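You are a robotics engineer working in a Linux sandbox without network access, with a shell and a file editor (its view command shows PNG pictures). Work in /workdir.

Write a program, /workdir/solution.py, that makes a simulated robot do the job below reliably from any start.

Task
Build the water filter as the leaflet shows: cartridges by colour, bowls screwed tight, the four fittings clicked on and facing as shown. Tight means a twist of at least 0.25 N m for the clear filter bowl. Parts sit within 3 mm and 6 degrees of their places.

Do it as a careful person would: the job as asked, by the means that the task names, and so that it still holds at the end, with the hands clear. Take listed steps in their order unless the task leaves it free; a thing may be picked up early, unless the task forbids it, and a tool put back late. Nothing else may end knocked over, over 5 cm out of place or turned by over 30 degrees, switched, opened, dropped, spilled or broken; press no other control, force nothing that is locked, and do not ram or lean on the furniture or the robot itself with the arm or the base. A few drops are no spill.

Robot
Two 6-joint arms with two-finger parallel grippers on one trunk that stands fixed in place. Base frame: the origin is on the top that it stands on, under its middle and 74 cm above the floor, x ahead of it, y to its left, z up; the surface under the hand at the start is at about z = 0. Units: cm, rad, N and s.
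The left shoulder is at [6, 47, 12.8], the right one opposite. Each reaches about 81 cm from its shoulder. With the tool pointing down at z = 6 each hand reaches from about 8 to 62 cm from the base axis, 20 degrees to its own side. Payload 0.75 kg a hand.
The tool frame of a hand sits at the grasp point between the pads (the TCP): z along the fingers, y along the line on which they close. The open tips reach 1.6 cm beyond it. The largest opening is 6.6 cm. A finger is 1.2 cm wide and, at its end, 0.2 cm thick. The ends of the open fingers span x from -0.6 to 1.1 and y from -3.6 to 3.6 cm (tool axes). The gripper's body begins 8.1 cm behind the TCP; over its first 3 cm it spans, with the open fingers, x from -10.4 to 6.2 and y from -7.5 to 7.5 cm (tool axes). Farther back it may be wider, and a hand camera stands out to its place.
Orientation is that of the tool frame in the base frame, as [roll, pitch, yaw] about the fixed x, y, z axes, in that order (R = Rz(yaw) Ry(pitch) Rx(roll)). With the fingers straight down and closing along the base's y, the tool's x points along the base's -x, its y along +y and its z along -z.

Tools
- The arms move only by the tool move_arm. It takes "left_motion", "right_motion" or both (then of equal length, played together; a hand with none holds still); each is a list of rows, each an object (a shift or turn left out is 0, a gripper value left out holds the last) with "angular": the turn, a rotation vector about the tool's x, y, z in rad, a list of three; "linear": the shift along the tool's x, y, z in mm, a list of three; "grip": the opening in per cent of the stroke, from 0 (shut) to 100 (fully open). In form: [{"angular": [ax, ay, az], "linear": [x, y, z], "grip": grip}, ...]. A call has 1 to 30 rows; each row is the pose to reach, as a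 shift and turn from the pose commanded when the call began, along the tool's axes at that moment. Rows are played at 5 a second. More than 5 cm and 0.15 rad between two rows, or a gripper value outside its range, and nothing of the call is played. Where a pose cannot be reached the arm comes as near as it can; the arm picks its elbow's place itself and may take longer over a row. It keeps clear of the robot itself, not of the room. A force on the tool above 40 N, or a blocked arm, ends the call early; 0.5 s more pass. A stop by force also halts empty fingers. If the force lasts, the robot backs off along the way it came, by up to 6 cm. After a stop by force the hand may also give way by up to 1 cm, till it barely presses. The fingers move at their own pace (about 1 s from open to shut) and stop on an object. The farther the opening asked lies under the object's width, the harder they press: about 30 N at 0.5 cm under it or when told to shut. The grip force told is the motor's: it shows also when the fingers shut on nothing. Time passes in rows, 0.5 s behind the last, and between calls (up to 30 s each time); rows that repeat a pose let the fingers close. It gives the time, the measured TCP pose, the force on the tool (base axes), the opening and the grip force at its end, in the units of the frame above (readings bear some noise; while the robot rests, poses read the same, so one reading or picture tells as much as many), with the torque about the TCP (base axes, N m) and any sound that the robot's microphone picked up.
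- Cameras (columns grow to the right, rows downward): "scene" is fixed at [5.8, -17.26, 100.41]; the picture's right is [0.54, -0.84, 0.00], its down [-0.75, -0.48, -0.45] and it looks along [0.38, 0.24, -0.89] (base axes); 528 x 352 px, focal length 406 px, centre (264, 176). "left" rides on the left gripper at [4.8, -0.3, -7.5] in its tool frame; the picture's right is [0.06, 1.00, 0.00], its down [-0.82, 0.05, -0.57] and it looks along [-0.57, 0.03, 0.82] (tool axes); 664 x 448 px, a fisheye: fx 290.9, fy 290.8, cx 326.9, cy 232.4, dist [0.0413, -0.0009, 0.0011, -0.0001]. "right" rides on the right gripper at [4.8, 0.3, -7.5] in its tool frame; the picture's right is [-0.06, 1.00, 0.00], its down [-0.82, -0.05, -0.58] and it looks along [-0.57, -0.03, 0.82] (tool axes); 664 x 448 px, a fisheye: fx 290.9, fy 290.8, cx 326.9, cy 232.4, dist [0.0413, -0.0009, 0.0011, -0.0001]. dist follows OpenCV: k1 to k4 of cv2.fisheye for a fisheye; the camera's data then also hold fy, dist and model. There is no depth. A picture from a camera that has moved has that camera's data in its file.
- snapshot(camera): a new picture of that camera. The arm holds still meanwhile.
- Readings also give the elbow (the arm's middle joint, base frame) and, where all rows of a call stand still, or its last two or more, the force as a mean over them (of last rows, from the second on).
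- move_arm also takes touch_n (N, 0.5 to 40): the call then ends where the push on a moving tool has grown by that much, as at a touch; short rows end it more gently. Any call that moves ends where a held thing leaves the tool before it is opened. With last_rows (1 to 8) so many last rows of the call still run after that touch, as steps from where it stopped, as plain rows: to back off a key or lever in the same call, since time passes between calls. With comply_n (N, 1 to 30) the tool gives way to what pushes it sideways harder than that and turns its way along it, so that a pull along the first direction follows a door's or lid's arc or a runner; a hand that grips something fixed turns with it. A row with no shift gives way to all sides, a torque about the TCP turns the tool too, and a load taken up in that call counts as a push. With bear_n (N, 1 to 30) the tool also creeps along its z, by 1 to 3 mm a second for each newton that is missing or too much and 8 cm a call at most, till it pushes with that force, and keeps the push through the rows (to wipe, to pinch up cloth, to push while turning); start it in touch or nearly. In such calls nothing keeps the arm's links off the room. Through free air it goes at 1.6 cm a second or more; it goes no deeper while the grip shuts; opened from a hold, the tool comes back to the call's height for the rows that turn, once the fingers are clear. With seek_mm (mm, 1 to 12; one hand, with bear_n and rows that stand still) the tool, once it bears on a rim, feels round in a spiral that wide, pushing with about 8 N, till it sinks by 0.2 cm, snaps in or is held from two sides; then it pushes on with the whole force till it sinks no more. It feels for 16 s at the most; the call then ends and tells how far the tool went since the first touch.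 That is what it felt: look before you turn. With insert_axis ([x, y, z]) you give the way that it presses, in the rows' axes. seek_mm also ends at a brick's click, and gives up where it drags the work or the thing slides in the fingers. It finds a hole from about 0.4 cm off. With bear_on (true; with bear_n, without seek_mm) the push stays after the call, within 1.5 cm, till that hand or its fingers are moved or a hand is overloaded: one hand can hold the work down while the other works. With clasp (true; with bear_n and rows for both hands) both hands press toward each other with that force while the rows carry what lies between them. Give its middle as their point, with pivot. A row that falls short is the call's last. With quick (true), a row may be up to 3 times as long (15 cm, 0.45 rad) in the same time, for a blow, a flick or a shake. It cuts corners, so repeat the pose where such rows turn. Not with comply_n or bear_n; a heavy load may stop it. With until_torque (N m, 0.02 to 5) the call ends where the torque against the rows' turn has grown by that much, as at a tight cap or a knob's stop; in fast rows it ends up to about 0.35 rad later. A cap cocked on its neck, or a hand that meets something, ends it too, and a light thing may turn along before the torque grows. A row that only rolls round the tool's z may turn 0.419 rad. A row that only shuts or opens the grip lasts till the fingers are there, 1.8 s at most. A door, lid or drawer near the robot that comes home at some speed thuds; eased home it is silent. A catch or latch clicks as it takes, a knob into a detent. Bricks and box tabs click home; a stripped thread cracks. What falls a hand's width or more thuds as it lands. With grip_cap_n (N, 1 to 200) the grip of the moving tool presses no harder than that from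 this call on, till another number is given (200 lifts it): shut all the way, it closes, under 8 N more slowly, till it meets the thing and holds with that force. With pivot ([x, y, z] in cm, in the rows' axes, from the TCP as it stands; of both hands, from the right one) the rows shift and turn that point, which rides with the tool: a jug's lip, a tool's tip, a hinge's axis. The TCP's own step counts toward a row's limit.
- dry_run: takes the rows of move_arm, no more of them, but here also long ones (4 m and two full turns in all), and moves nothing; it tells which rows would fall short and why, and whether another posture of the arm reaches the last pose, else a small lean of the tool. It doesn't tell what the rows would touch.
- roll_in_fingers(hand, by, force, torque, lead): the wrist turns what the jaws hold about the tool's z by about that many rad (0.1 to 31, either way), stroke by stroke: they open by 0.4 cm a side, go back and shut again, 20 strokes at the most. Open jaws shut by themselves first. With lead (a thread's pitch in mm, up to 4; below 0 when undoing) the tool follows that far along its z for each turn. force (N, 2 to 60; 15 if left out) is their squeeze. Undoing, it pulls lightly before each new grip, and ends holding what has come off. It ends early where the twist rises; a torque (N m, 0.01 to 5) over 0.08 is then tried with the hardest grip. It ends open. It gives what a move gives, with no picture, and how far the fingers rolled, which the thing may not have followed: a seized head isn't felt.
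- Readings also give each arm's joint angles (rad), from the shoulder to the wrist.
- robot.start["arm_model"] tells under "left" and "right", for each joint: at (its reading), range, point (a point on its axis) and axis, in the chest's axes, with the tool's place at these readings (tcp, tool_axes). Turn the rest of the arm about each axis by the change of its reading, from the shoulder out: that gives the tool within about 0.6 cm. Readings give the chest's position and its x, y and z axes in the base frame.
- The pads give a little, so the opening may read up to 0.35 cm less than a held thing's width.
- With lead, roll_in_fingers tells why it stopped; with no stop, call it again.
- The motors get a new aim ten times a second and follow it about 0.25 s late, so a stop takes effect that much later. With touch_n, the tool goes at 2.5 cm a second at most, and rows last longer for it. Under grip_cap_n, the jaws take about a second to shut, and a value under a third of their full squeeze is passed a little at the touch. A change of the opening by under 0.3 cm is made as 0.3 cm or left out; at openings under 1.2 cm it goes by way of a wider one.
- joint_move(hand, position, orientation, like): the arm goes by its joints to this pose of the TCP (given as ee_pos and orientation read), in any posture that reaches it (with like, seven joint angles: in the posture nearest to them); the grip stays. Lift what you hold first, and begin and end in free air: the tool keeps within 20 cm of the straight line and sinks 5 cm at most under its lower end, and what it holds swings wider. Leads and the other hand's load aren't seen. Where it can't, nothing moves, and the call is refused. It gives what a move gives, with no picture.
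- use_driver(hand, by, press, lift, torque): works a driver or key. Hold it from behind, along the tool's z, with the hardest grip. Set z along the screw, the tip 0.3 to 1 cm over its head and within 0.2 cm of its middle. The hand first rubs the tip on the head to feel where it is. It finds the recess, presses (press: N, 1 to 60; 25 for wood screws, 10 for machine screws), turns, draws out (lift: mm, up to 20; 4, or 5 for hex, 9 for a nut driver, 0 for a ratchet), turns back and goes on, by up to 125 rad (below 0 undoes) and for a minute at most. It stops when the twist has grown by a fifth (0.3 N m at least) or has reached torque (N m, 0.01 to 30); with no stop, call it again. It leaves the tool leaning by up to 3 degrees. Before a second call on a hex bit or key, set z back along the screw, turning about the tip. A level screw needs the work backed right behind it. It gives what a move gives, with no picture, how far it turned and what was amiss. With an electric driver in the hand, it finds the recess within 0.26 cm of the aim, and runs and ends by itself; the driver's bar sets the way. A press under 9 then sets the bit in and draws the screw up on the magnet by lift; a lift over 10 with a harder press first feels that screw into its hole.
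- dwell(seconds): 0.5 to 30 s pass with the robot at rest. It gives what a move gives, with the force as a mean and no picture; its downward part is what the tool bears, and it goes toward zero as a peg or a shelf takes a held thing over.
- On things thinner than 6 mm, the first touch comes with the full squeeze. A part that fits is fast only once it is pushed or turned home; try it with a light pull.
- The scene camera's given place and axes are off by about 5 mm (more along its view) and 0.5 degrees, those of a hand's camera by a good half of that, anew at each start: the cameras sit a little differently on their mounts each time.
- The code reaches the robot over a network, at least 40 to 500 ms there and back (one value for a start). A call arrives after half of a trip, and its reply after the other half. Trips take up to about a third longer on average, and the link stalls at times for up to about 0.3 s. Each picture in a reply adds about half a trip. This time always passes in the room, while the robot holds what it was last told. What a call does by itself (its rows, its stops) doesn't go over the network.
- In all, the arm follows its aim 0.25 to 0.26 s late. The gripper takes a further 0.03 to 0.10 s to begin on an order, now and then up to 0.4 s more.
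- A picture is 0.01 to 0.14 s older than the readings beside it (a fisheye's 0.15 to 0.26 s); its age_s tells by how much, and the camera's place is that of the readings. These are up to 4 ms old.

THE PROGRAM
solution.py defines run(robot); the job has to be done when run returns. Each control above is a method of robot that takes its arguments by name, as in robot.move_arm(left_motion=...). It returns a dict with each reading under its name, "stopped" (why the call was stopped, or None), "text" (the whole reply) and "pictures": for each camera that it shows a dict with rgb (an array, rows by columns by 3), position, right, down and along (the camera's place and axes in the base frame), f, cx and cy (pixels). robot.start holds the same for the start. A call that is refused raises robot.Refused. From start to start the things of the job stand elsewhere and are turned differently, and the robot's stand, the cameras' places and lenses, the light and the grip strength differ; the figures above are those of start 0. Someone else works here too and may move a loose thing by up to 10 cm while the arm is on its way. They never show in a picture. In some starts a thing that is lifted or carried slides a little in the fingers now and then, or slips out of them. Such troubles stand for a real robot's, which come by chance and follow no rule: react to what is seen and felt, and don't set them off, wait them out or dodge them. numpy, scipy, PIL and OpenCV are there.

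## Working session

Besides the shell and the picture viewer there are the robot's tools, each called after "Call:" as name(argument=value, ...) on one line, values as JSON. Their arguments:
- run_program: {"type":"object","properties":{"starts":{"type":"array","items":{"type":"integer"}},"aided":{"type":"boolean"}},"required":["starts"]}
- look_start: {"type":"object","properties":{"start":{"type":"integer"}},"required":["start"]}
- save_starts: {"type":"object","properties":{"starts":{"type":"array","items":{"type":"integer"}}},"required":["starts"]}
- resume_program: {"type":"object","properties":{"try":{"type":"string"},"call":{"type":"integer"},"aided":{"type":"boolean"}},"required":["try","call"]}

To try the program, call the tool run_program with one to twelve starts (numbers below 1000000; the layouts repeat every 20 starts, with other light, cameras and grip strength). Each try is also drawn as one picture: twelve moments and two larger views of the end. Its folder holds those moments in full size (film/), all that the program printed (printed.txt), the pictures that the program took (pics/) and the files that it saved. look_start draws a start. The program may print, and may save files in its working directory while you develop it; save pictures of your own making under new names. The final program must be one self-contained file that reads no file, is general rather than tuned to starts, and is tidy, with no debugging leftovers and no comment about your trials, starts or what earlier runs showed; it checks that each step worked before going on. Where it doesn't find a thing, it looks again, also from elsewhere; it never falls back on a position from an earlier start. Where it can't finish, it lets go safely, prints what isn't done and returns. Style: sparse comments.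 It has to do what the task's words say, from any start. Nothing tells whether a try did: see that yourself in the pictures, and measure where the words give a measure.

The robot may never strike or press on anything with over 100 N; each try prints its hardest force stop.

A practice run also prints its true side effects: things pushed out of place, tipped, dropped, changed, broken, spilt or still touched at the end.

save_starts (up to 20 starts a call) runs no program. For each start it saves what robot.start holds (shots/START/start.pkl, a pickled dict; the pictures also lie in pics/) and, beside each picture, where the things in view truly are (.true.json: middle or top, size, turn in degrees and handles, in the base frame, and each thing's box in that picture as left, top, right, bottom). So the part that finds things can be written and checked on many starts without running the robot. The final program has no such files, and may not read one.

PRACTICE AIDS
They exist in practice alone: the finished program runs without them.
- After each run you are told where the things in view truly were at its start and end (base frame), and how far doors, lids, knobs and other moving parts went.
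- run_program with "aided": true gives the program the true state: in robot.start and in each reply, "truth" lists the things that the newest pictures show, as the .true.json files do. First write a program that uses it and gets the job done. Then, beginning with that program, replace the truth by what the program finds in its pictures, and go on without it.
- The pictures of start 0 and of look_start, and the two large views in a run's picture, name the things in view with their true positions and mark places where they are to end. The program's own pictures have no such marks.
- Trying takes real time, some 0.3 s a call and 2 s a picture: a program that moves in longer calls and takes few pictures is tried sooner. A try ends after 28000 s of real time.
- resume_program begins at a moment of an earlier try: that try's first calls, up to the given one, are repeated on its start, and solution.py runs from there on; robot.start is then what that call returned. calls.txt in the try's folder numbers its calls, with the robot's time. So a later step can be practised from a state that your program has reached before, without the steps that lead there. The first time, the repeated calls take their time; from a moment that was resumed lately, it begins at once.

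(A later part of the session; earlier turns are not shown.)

Call:
resume_program(try="017_start0", call=331, aided=true)

```text
start 0: the program ran to its end; ended at 831 s after 94 calls; force stops 0; side effects: none; picture: runs/020_start0/film.png
truly, at the start (base frame, cm): water filter base middle [40.4, -2.5, 3.3], turned -89.0 degrees; red seal ring middle [26.7, 30.7, 2.0], turned -89.0 degrees; yellow filter cartridge middle [43.3, 23.6, 4.9], turned -89.0 degrees; blue end plug middle [35.2, 30.9, 2.3], turned -89.0 degrees; red seal ring middle [26.8, 23.2, 2.0], turned -89.0 degrees; black filter cartridge middle [43.2, 31.1, 4.9], turned -89.0 degrees; blue end plug middle [35.3, 23.4, 2.3], turned -89.0 degrees; red seal ring middle [27.0, 15.7, 2.0], turned -89.0 degrees; green filter cartridge middle [43.5, 16.1, 4.9], turned -89.0 degrees; blue end plug middle [35.5, 15.9, 2.3], turned -89.0 degrees; clear filter bowl middle [43.8, -22.4, 5.8], turned -89.0 degrees; clear filter bowl middle [44.1, -32.4, 5.8], turned -89.0 degrees; clear filter bowl middle [35.1, -36.1, 5.8], turned -89.0 degrees; grey inlet elbow middle [27.2, 6.0, 2.6], turned -89.0 degrees; filter gauge middle [27.4, -3.8, 3.7], turned -89.0 degrees; red filter lever middle [27.7, -12.3, 2.5], turned -89.0 degrees
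truly, at the end (base frame, cm): water filter base middle [40.4, -2.5, 3.3], turned -89.0 degrees; red seal ring middle [42.6, 6.2, 3.8], turned -87.0 degrees; yellow filter cartridge middle [42.6, 6.2, 7.5], turned -109.0 degrees; blue end plug middle [42.7, 6.1, 11.6], turned -104.0 degrees; red seal ring middle [42.8, -2.4, 3.8], turned -133.0 degrees; black filter cartridge middle [42.8, -2.4, 7.5], turned -124.0 degrees; blue end plug middle [42.8, -2.5, 11.6], turned -129.0 degrees; red seal ring middle [43.0, -11.0, 3.8], turned -146.0 degrees; green filter cartridge middle [42.9, -11.0, 7.5], turned -144.0 degrees; blue end plug middle [43.0, -11.0, 11.6], turned -141.0 degrees; clear filter bowl middle [43.0, -11.1, 8.8], turned 82.0 degrees; clear filter bowl middle [44.1, -32.4, 5.8], turned -89.0 degrees; clear filter bowl middle [35.1, -36.1, 5.8], turned -89.0 degrees; grey inlet elbow middle [27.2, 6.0, 2.6], turned -89.0 degrees; filter gauge middle [27.4, -3.8, 3.7], turned -89.0 degrees; red filter lever middle [27.7, -12.3, 2.5], turned -89.0 degrees
plan 20 0.9443738306661762 10.944373830666176
plan 20 0.9462794023478345 10.946279402347834 [ 37.74 -24.25   0.92]
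2 [-0.05 -0.05  1.18] [-0. -0.] [ 3.25 -0.08  7.74] ([43.0, -11.0, 9.6], -79.0, 0)
6 [ 0.  -0.   1.2] [ 0. -0.] [ 3.31 -0.09  7.72] ([43.0, -11.0, 9.6], -79.0, 0)
stroke 0 True None [-0.06  0.06  1.14] -50.0 [-5.1 -9.5  0.4] [ 0.33 -0.03  0.18]
     ([43.0, -11.0, 9.5], -129.0, 0)
stroke 1 True None [ 0.01 -0.    1.07] -101.0 [ -9.5 -12.7   1.3] [ 0.54 -0.25  0.15]
     ([43.0, -11.0, 9.4], 130.0, 0)
stroke 2 True None [0.03 0.   0.99] -100.0 [ -8.5 -11.8   1. ] [ 0.49 -0.22  0.15]
     ([43.0, -11.0, 9.4], 30.0, 0)
stroke 3 True None [ 0.04 -0.02  0.89] -100.0 [ -8.  -10.3   1.7] [ 0.12 -0.16  0.17]
     ([43.0, -11.0, 9.3], -70.0, 0)
stroke 4 True None [ 0.03 -0.03  0.8 ] -100.0 [ -9.7 -13.9   1.4] [ 0.48 -0.23  0.18]
     ([43.0, -11.0, 9.2], -169.0, 0)
stroke 5 True None [ 0.03 -0.02  0.71] -100.0 [ -8.4 -12.    2.1] [ 0.36 -0.15  0.18]
     ([43.0, -11.0, 9.1], 90.0, 0)
stroke 6 True None [ 0.03 -0.01  0.6 ] -100.0 [-6.8 -9.2  1.7] [ 0.14 -0.23  0.2 ]
     ([43.0, -11.0, 9.0], -8.0, 0)
stroke 7 True None [0.05 0.01 0.51] -100.0 [ -6.5 -10.2   1.9] [ 0.13 -0.1   0.16]
     ([43.0, -11.0, 8.9], -109.0, 0)
stroke 8 True None [ 0.03 -0.02  0.41] -100.0 [ -8.2 -11.4   1. ] [ 0.58 -0.2   0.14]
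     ([43.0, -11.0, 8.9], 151.0, 0)
stroke 9 False stopped in row 20 (right hand): the torque grew by the amount asked; the commanded pose is now the measured one [ 0.08 -0.12  0.26] -80.0 [1.8 4.7 3.6] [-0.6   0.14 -0.38]
     ([43.0, -11.1, 8.8], 82.0, 0)
after [-0.07 -0.06  0.47] 0.48255813953488375 ('clear filter bowl', [43.0, -11.1, 8.8], 82.0, 0)
```

```bash
cd /workdir; grep -v settle runs/020_start0/log.txt | cut -c1-220 | tail -n +12; python3 dev/show.py 20 -s 0.5 -c 5
```

```text
      fit 338 bowl 0.77 72 |x|=1.8 [ 0.09 -0.11 -1.75  0.09  0.09  0.  ]
plan 20 0.9462794023478345 10.946279402347834 [ 37.74 -24.25   0.92]
  # 339 move_arm 10  [37.72, -23.54, 13.61] F [-1.6, -2.5, -2.1] T [0.23, -0.17, 0.06] o 6.6 0.0  
  # 340 snapshot right 3
      fit 340 base 0.96 122 |x|=0.3 
      fit 340 bowl 0.47 79 |x|=1.0 [ 0.32  0.13 -0.5   0.77  0.35  0.  ]
  # 341 joint_move 0 {'hand': 'right'} [38.08, -23.5, 13.45] F [-6.8, -4.4, -1.5] T [-0.28, 0.2, -0.12] o 6.6 0.1  
  # 342 joint_move 0 {'hand': 'right'} [38.16, -23.48, 13.51] F [-0.3, -1.1, -2.1] T [0.13, -0.19, 0.05] o 6.6 0.1  
  # 343 move_arm 9  [38.26, -23.53, 10.03] F [-1.1, -1.0, -2.4] T [0.25, -0.18, 0.09] o 6.6 0.1  
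  # 344 snapshot right 4
      fit 344 base 0.96 94 |x|=0.7 
      fit 344 bowl 0.46 82 |x|=0.6 [-0.37  0.03  0.18  0.2   0.4   0.  ]
  # 345 joint_move 0 {'hand': 'right'} [38.22, -23.5, 9.72] F [1.2, 0.0, 5.4] T [-0.21, 0.25, -0.08] o 6.6 0.1  
  # 346 joint_move 0 {'hand': 'right'} [38.18, -23.55, 9.68] F [-3.3, -3.7, -2.9] T [0.23, -0.2, 0.07] o 6.6 0.1  
  # 347 move_arm 3 {'grip_cap_n': 200} [38.21, -23.55, 9.71] F [-0.7, -1.9, -0.2] T [0.03, 0.14, -0.02] o 5.36 29.9  
  # 348 move_arm 7  [38.2, -23.59, 12.06] F [1.9, 2.1, -0.7] T [-0.19, 0.26, -0.06] o 5.36 29.8  
  # 349 move_arm 11  [38.19, -23.56, 23.58] F [4.0, 4.2, 1.8] T [-0.26, 0.21, -0.08] o 5.36 30.0  
  # 350 move_arm 13  [42.55, -10.68, 23.14] F [0.7, 1.9, 1.1] T [-0.16, 0.05, -0.04] o 5.36 30.2  
  # 351 snapshot right 5
      fit 351 base 0.95 75 |x|=0.7 
      fit 351 bowl 0.47 85 |x|=1.5 [-0.46 -0.76 -0.49  0.95  0.3  -0.4 ]
   off [ 0.17  0.14 -0.84] [ 9.07 -6.28  4.24]
  # 352 joint_move 0 {'hand': 'right'} [42.7, -10.62, 22.31] F [9.0, 13.6, 3.8] T [-0.25, 0.18, -0.04] o 5.36 30.1  
  # 353 joint_move 0 {'hand': 'right'} [42.66, -10.69, 22.24] F [-5.1, -5.7, -6.5] T [0.17, -0.22, 0.02] o 5.36 29.9  
  # 354 snapshot right 6
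      fit 354 base 0.94 70 |x|=0.4 
      fit 354 bowl 0.46 83 |x|=0.6 [ 0.22 -0.32 -0.33  0.18  0.25 -0.06]
   off [0.19 0.14 0.05] [  8.43 -14.17   5.1 ]
  # 355 joint_move 0 {'hand': 'right'} [42.71, -10.61, 22.32] F [10.8, 12.2, 4.3] T [-0.19, 0.26, -0.06] o 5.36 30.1  
  # 356 joint_move 0 {'hand': 'right'} [42.71, -10.6, 22.29] F [3.0, 3.6, -0.1] T [-0.02, 0.08, 0.04] o 5.36 30.2  
  # 357 move_arm 13  [42.72, -10.65, 14.66] F [-2.6, -3.6, -3.6] T [0.2, -0.24, 0.06] o 5.36 29.7  
  # 358 snapshot right 7
      fit 358 base 0.96 120 |x|=0.3 
      fit 358 bowl 0.41 76 |x|=1.4 [ 0.69 -0.65 -0.77  0.26 -0.56 -0.14]
   off [-0.03  0.11 -0.42] [ 4.1  17.33  2.71]
  # 359 joint_move 0 {'hand': 'right'} [42.77, -10.53, 14.14] F [-8.6, -9.0, -3.4] T [0.04, -0.13, 0.02] o 5.36 29.9  
  # 360 joint_move 0 {'hand': 'right'} [42.87, -10.54, 14.19] F [-4.1, -4.8, -6.0] T [0.24, -0.24, 0.04] o 5.36 29.6  
  # 361 joint_move 0 {'hand': 'right'} [42.88, -10.54, 14.22] F [2.9, 3.3, 0.0] T [-0.19, 0.19, -0.01] o 5.36 30.3  
  # 362 move_arm 13  [42.79, -10.61, 13.48] F [-6.3, -7.1, -5.5] T [0.17, -0.34, 0.13] o 5.36 29.8  
  # 363 snapshot right 8
      fit 363 base 0.96 127 |x|=0.9 
      fit 363 bowl 0.44 81 |x|=0.4 [ 0.31 -0.11  0.06  0.23  0.1  -0.09]
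2 [-0.05 -0.05  1.18] [-0. -0.] [ 3.25 -0.08  7.74] ([43.0, -11.0, 9.6], -79.0, 0)
  # 364 move_arm 13  [42.86, -10.59, 13.46] F [3.0, 2.3, 1.9] T [-0.01, 0.0, 0.07] o 5.36 29.9  
  # 365 snapshot right 9
      fit 365 base 0.96 124 |x|=0.6 
      fit 365 bowl 0.45 82 |x|=0.3 [-0.02 -0.08  0.03  0.02  0.24 -0.  ]
6 [ 0.  -0.   1.2] [ 0. -0.] [ 3.31 -0.09  7.72] ([43.0, -11.0, 9.6], -79.0, 0)
CHECKPOINT bowl_on 365 clock 675.2
  # 366 move_arm 12 {'until_torque': 0.35} [42.72, -10.72, 13.22] F [-5.1, -9.5, 0.4] T [0.33, -0.03, 0.18] o 5.36 30.0  
stroke 0 True None [-0.06  0.06  1.14] -50.0 [-5.1 -9.5  0.4] [ 0.33 -0.03  0.18]
  # 367 snapshot right 10
     ([43.0, -11.0, 9.5], -129.0, 0)
  # 368 move_arm 2  [42.73, -10.72, 13.24] F [7.7, 11.5, 2.9] T [-0.23, 0.18, -0.13] o 5.36 30.2  
  # 369 move_arm 3 {'grip_cap_n': 200} [42.72, -10.73, 13.15] F [5.2, 6.6, 1.0] T [0.09, 0.06, 0.0] o 6.55 0.0  
  # 370 move_arm 17  [42.77, -10.72, 13.47] F [-2.3, -0.6, -4.4] T [0.17, -0.28, -0.03] o 6.55 0.1  
  # 371 move_arm 3 {'grip_cap_n': 20} [42.77, -10.71, 13.49] F [3.7, 3.4, -0.5] T [-0.34, 0.11, -0.02] o 5.29 17.8  
  # 372 move_arm 24 {'until_torque': 0.35} [42.62, -10.58, 13.13] F [-9.5, -12.7, 1.3] T [0.54, -0.25, 0.15] o 5.29 17.4  
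stroke 1 True None [ 0.01 -0.    1.07] -101.0 [ -9.5 -12.7   1.3] [ 0.54 -0.25  0.15]
  # 373 snapshot right 11
     ([43.0, -11.0, 9.4], 130.0, 0)
  # 374 move_arm 2  [42.63, -10.59, 13.15] F [3.9, 6.3, 5.1] T [-0.34, -0.04, -0.09] o 5.29 17.4  
  # 375 move_arm 3 {'grip_cap_n': 200} [42.63, -10.58, 13.15] F [3.0, 2.8, 0.3] T [-0.16, 0.18, -0.08] o 6.6 0.1  
  # 376 move_arm 17  [42.83, -10.74, 13.6] F [4.7, 4.4, 0.7] T [-0.27, 0.21, 0.04] o 6.6 0.3  
  # 377 move_arm 3 {'grip_cap_n': 20} [42.8, -10.69, 13.62] F [-3.9, -2.0, -2.6] T [0.47, -0.13, 0.03] o 5.36 16.9  
  # 378 move_arm 24 {'until_torque': 0.35} [42.66, -10.62, 13.25] F [-8.5, -11.8, 1.0] T [0.49, -0.22, 0.15] o 5.36 17.3  
stroke 2 True None [0.03 0.   0.99] -100.0 [ -8.5 -11.8   1. ] [ 0.49 -0.22  0.15]
  # 379 snapshot right 12
     ([43.0, -11.0, 9.4], 30.0, 0)
  # 380 move_arm 2  [42.66, -10.63, 13.27] F [10.0, 13.5, 6.6] T [-0.37, 0.45, -0.17] o 5.36 17.6  
  # 381 move_arm 3 {'grip_cap_n': 200} [42.54, -10.64, 13.0] F [5.8, 9.3, 0.7] T [-0.22, 0.08, -0.03] o 6.55 0.0  
  # 382 move_arm 17  [42.77, -10.51, 13.44] F [1.0, 1.2, 0.1] T [-0.25, 0.21, 0.05] o 6.55 0.0  
  # 383 move_arm 3 {'grip_cap_n': 20} [42.84, -10.6, 13.42] F [0.2, 0.8, 0.3] T [-0.32, 0.04, -0.03] o 5.31 17.5  
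  # 384 move_arm 24 {'until_torque': 0.35} [42.74, -10.71, 13.03] F [-8.0, -10.3, 1.7] T [0.12, -0.16, 0.17] o 5.29 17.2  
stroke 3 True None [ 0.04 -0.02  0.89] -100.0 [ -8.  -10.3   1.7] [ 0.12 -0.16  0.17]
  # 385 snapshot right 13
     ([43.0, -11.0, 9.3], -70.0, 0)
  # 386 move_arm 2  [42.74, -10.71, 13.05] F [10.3, 12.4, 6.8] T [-0.49, 0.37, -0.14] o 5.29 17.5  
  # 387 move_arm 3 {'grip_cap_n': 200} [42.7, -10.74, 13.05] F [0.5, 0.0, -1.9] T [0.23, -0.2, 0.11] o 6.6 0.0  
  # 388 move_arm 18  [42.72, -10.69, 13.12] F [-2.2, -1.3, -2.6] T [0.14, -0.25, -0.07] o 6.6 0.1  
  # 389 move_arm 3 {'grip_cap_n': 20} [42.77, -10.73, 13.12] F [4.2, 4.9, -0.6] T [-0.34, 0.14, -0.02] o 5.36 16.8  
  # 390 move_arm 24 {'until_torque': 0.35} [42.63, -10.59, 12.74] F [-9.7, -13.9, 1.4] T [0.48, -0.23, 0.18] o 5.36 16.8  
stroke 4 True None [ 0.03 -0.03  0.8 ] -100.0 [ -9.7 -13.9   1.4] [ 0.48 -0.23  0.18]
  # 391 snapshot right 14
     ([43.0, -11.0, 9.2], -169.0, 0)
  # 392 move_arm 2  [42.63, -10.59, 12.76] F [8.1, 12.6, 5.3] T [-0.39, 0.07, -0.15] o 5.36 16.8  
  # 393 move_arm 3 {'grip_cap_n': 200} [42.62, -10.6, 12.76] F [6.5, 8.3, 1.6] T [-0.14, 0.19, -0.05] o 6.55 0.0  
  # 394 move_arm 17  [42.78, -10.57, 13.23] F [3.4, 3.2, 1.4] T [-0.15, 0.1, 0.04] o 6.55 0.1  
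  # 395 move_arm 3 {'grip_cap_n': 20} [42.83, -10.6, 13.22] F [7.5, 6.4, 2.4] T [-0.28, 0.29, 0.11] o 5.34 17.8  
  # 396 move_arm 24 {'until_torque': 0.35} [42.72, -10.69, 12.84] F [-8.4, -12.0, 2.1] T [0.36, -0.15, 0.18] o 5.34 17.9  
stroke 5 True None [ 0.03 -0.02  0.71] -100.0 [ -8.4 -12.    2.1] [ 0.36 -0.15  0.18]
  # 397 snapshot right 15
     ([43.0, -11.0, 9.1], 90.0, 0)
  # 398 move_arm 2  [42.72, -10.69, 12.86] F [9.1, 11.2, 5.7] T [-0.35, 0.12, -0.07] o 5.34 17.2  
  # 399 move_arm 3 {'grip_cap_n': 200} [42.71, -10.69, 12.85] F [5.6, 7.1, 1.3] T [-0.09, 0.17, -0.06] o 6.6 0.0  
  # 400 move_arm 17  [42.9, -10.67, 13.07] F [8.3, 7.2, 2.1] T [-0.24, 0.24, 0.04] o 6.6 0.0  
  # 401 move_arm 3 {'grip_cap_n': 20} [42.81, -10.63, 13.04] F [2.2, 1.7, 0.0] T [0.24, 0.26, 0.05] o 5.34 17.8  
  # 402 move_arm 24 {'until_torque': 0.35} [42.69, -10.65, 12.64] F [-6.8, -9.2, 1.7] T [0.14, -0.23, 0.2] o 5.34 16.5  
stroke 6 True None [ 0.03 -0.01  0.6 ] -100.0 [-6.8 -9.2  1.7] [ 0.14 -0.23  0.2 ]
  # 403 snapshot right 16
     ([43.0, -11.0, 9.0], -8.0, 0)
  # 404 move_arm 2  [42.7, -10.65, 12.66] F [7.8, 11.8, 5.9] T [-0.21, 0.29, -0.12] o 5.34 17.0  
  # 405 move_arm 3 {'grip_cap_n': 200} [42.67, -10.67, 12.61] F [6.4, 8.2, 3.0] T [-0.23, 0.21, -0.07] o 6.6 0.1  
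  # 406 move_arm 17  [42.89, -10.85, 13.0] F [-1.3, -0.9, -0.9] T [0.01, 0.09, 0.0] o 6.6 0.0  
  # 407 move_arm 3 {'grip_cap_n': 20} [42.81, -10.72, 13.04] F [-0.4, 2.0, 1.5] T [-0.16, -0.1, -0.01] o 5.36 17.0  
  # 408 move_arm 24 {'until_torque': 0.35} [42.64, -10.61, 12.67] F [-6.5, -10.2, 1.9] T [0.13, -0.1, 0.16] o 5.36 16.8  
stroke 7 True None [0.05 0.01 0.51] -100.0 [ -6.5 -10.2   1.9] [ 0.13 -0.1   0.16]
  # 409 snapshot right 17
     ([43.0, -11.0, 8.9], -109.0, 0)
  # 410 move_arm 2  [42.64, -10.62, 12.69] F [-3.6, -2.5, -0.7] T [-0.21, 0.01, -0.04] o 5.36 16.5  
  # 411 move_arm 3 {'grip_cap_n': 200} [42.64, -10.6, 12.72] F [-3.5, -4.9, -3.8] T [0.11, -0.05, 0.03] o 6.55 0.1  
  # 412 move_arm 18  [42.76, -10.65, 13.0] F [-0.4, -0.3, -1.2] T [-0.18, 0.13, 0.09] o 6.55 0.1  
  # 413 move_arm 3 {'grip_cap_n': 20} [42.82, -10.65, 13.04] F [4.5, 3.6, 3.6] T [-0.33, 0.35, 0.06] o 5.29 17.6  
  # 414 move_arm 24 {'until_torque': 0.35} [42.67, -10.66, 12.65] F [-8.2, -11.4, 1.0] T [0.58, -0.2, 0.14] o 5.29 16.7  
stroke 8 True None [ 0.03 -0.02  0.41] -100.0 [ -8.2 -11.4   1. ] [ 0.58 -0.2   0.14]
  # 415 snapshot right 18
     ([43.0, -11.0, 8.9], 151.0, 0)
  # 416 move_arm 2  [42.67, -10.67, 12.67] F [5.7, 9.9, 5.6] T [-0.61, 0.17, -0.21] o 5.29 17.3  
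  # 417 move_arm 3 {'grip_cap_n': 200} [42.69, -10.57, 12.64] F [6.1, 9.0, 2.6] T [-0.22, 0.14, -0.11] o 6.6 0.1  
  # 418 move_arm 17  [42.85, -10.59, 12.72] F [0.3, 0.9, -0.8] T [-0.16, 0.11, 0.03] o 6.6 0.0  
  # 419 move_arm 3 {'grip_cap_n': 20} [42.84, -10.59, 12.72] F [-0.6, 1.0, 0.8] T [-0.13, -0.07, -0.01] o 5.36 17.5  
  # 420 move_arm 24 {'until_torque': 0.35} [42.8, -10.66, 12.35] F [1.8, 4.7, 3.6] T [-0.6, 0.14, -0.38] o 5.29 17.1 stopped in row 20 (right hand): the torque grew by the amount asked; the commanded pose is now the meas
stroke 9 False stopped in row 20 (right hand): the torque grew by the amount asked; the commanded pose is now the measured one [ 0.08 -0.12  0.26] -80.0 [1.8 4.7 3.6] [-0.6   0.14 -0.38]
  # 421 snapshot right 19
     ([43.0, -11.1, 8.8], 82.0, 0)
  # 422 move_arm 2  [42.8, -10.66, 12.35] F [1.9, 4.7, 3.3] T [-0.59, 0.18, -0.34] o 5.29 17.0  
  # 423 move_arm 3 {'grip_cap_n': 200} [42.82, -10.62, 12.34] F [4.1, 4.6, 2.4] T [-0.26, 0.12, -0.09] o 6.6 0.0  
  # 424 move_arm 10  [42.79, -10.62, 16.18] F [-3.6, -5.9, -3.4] T [0.28, -0.14, 0.07] o 6.6 0.1  
  # 425 snapshot right 20
      fit 425 base 0.91 35 |x|=1.1 
      fit 425 bowl 0.48 83 |x|=1.2 [-0.36 -0.32  1.03 -0.26  0.05  0.  ]
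after [-0.07 -0.06  0.47] 0.48255813953488375 ('clear filter bowl', [43.0, -11.1, 8.8], 82.0, 0)
CHECKPOINT bowl2 425 clock 829.9
```

View /workdir/v/a.png

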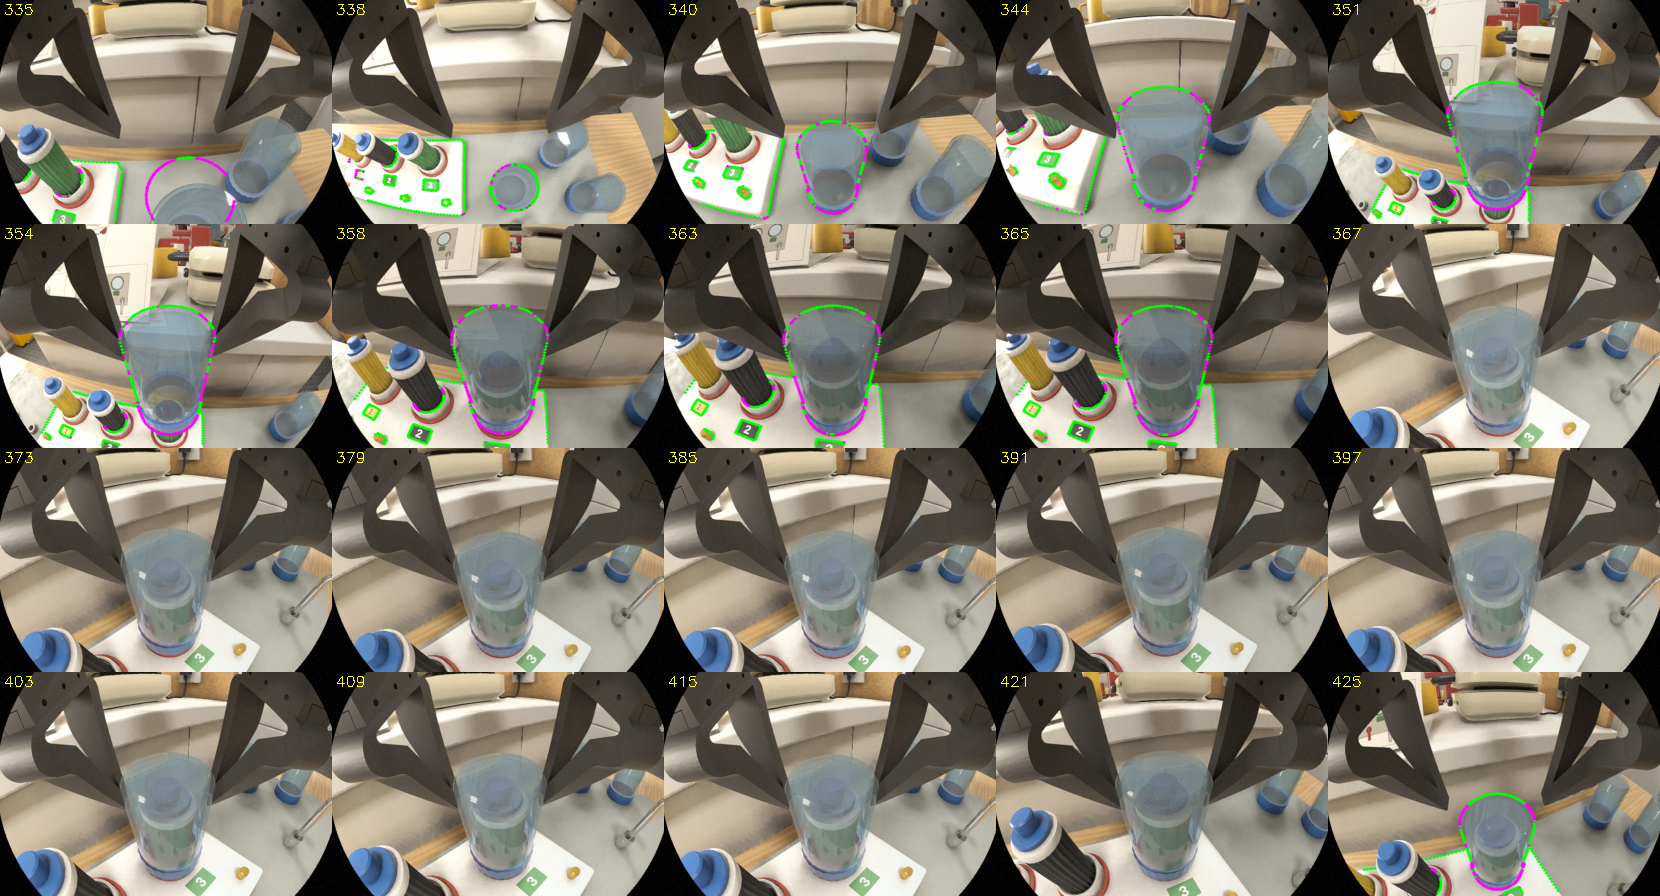

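```bash
cd /workdir && wc -l src/*.py dev/*.py
```

```text
   56 src/a_geom.py
  310 src/b_vision.py
   78 src/c_parts.py
   48 src/d_chain.py
  189 src/e_arm.py
  111 src/f_bench.py
  189 src/g_job.py
    9 dev/build.py
   11 dev/data.py
   70 dev/harness.py
   60 dev/kin0.py
   30 dev/lib0.py
   16 dev/mont.py
   12 dev/plot.py
   25 dev/show.py
   52 dev/vis.py
   38 dev/x1.py
   13 dev/x2.py
   25 dev/x_hyst.py
    5 dev/xl.py
 1347 total
```

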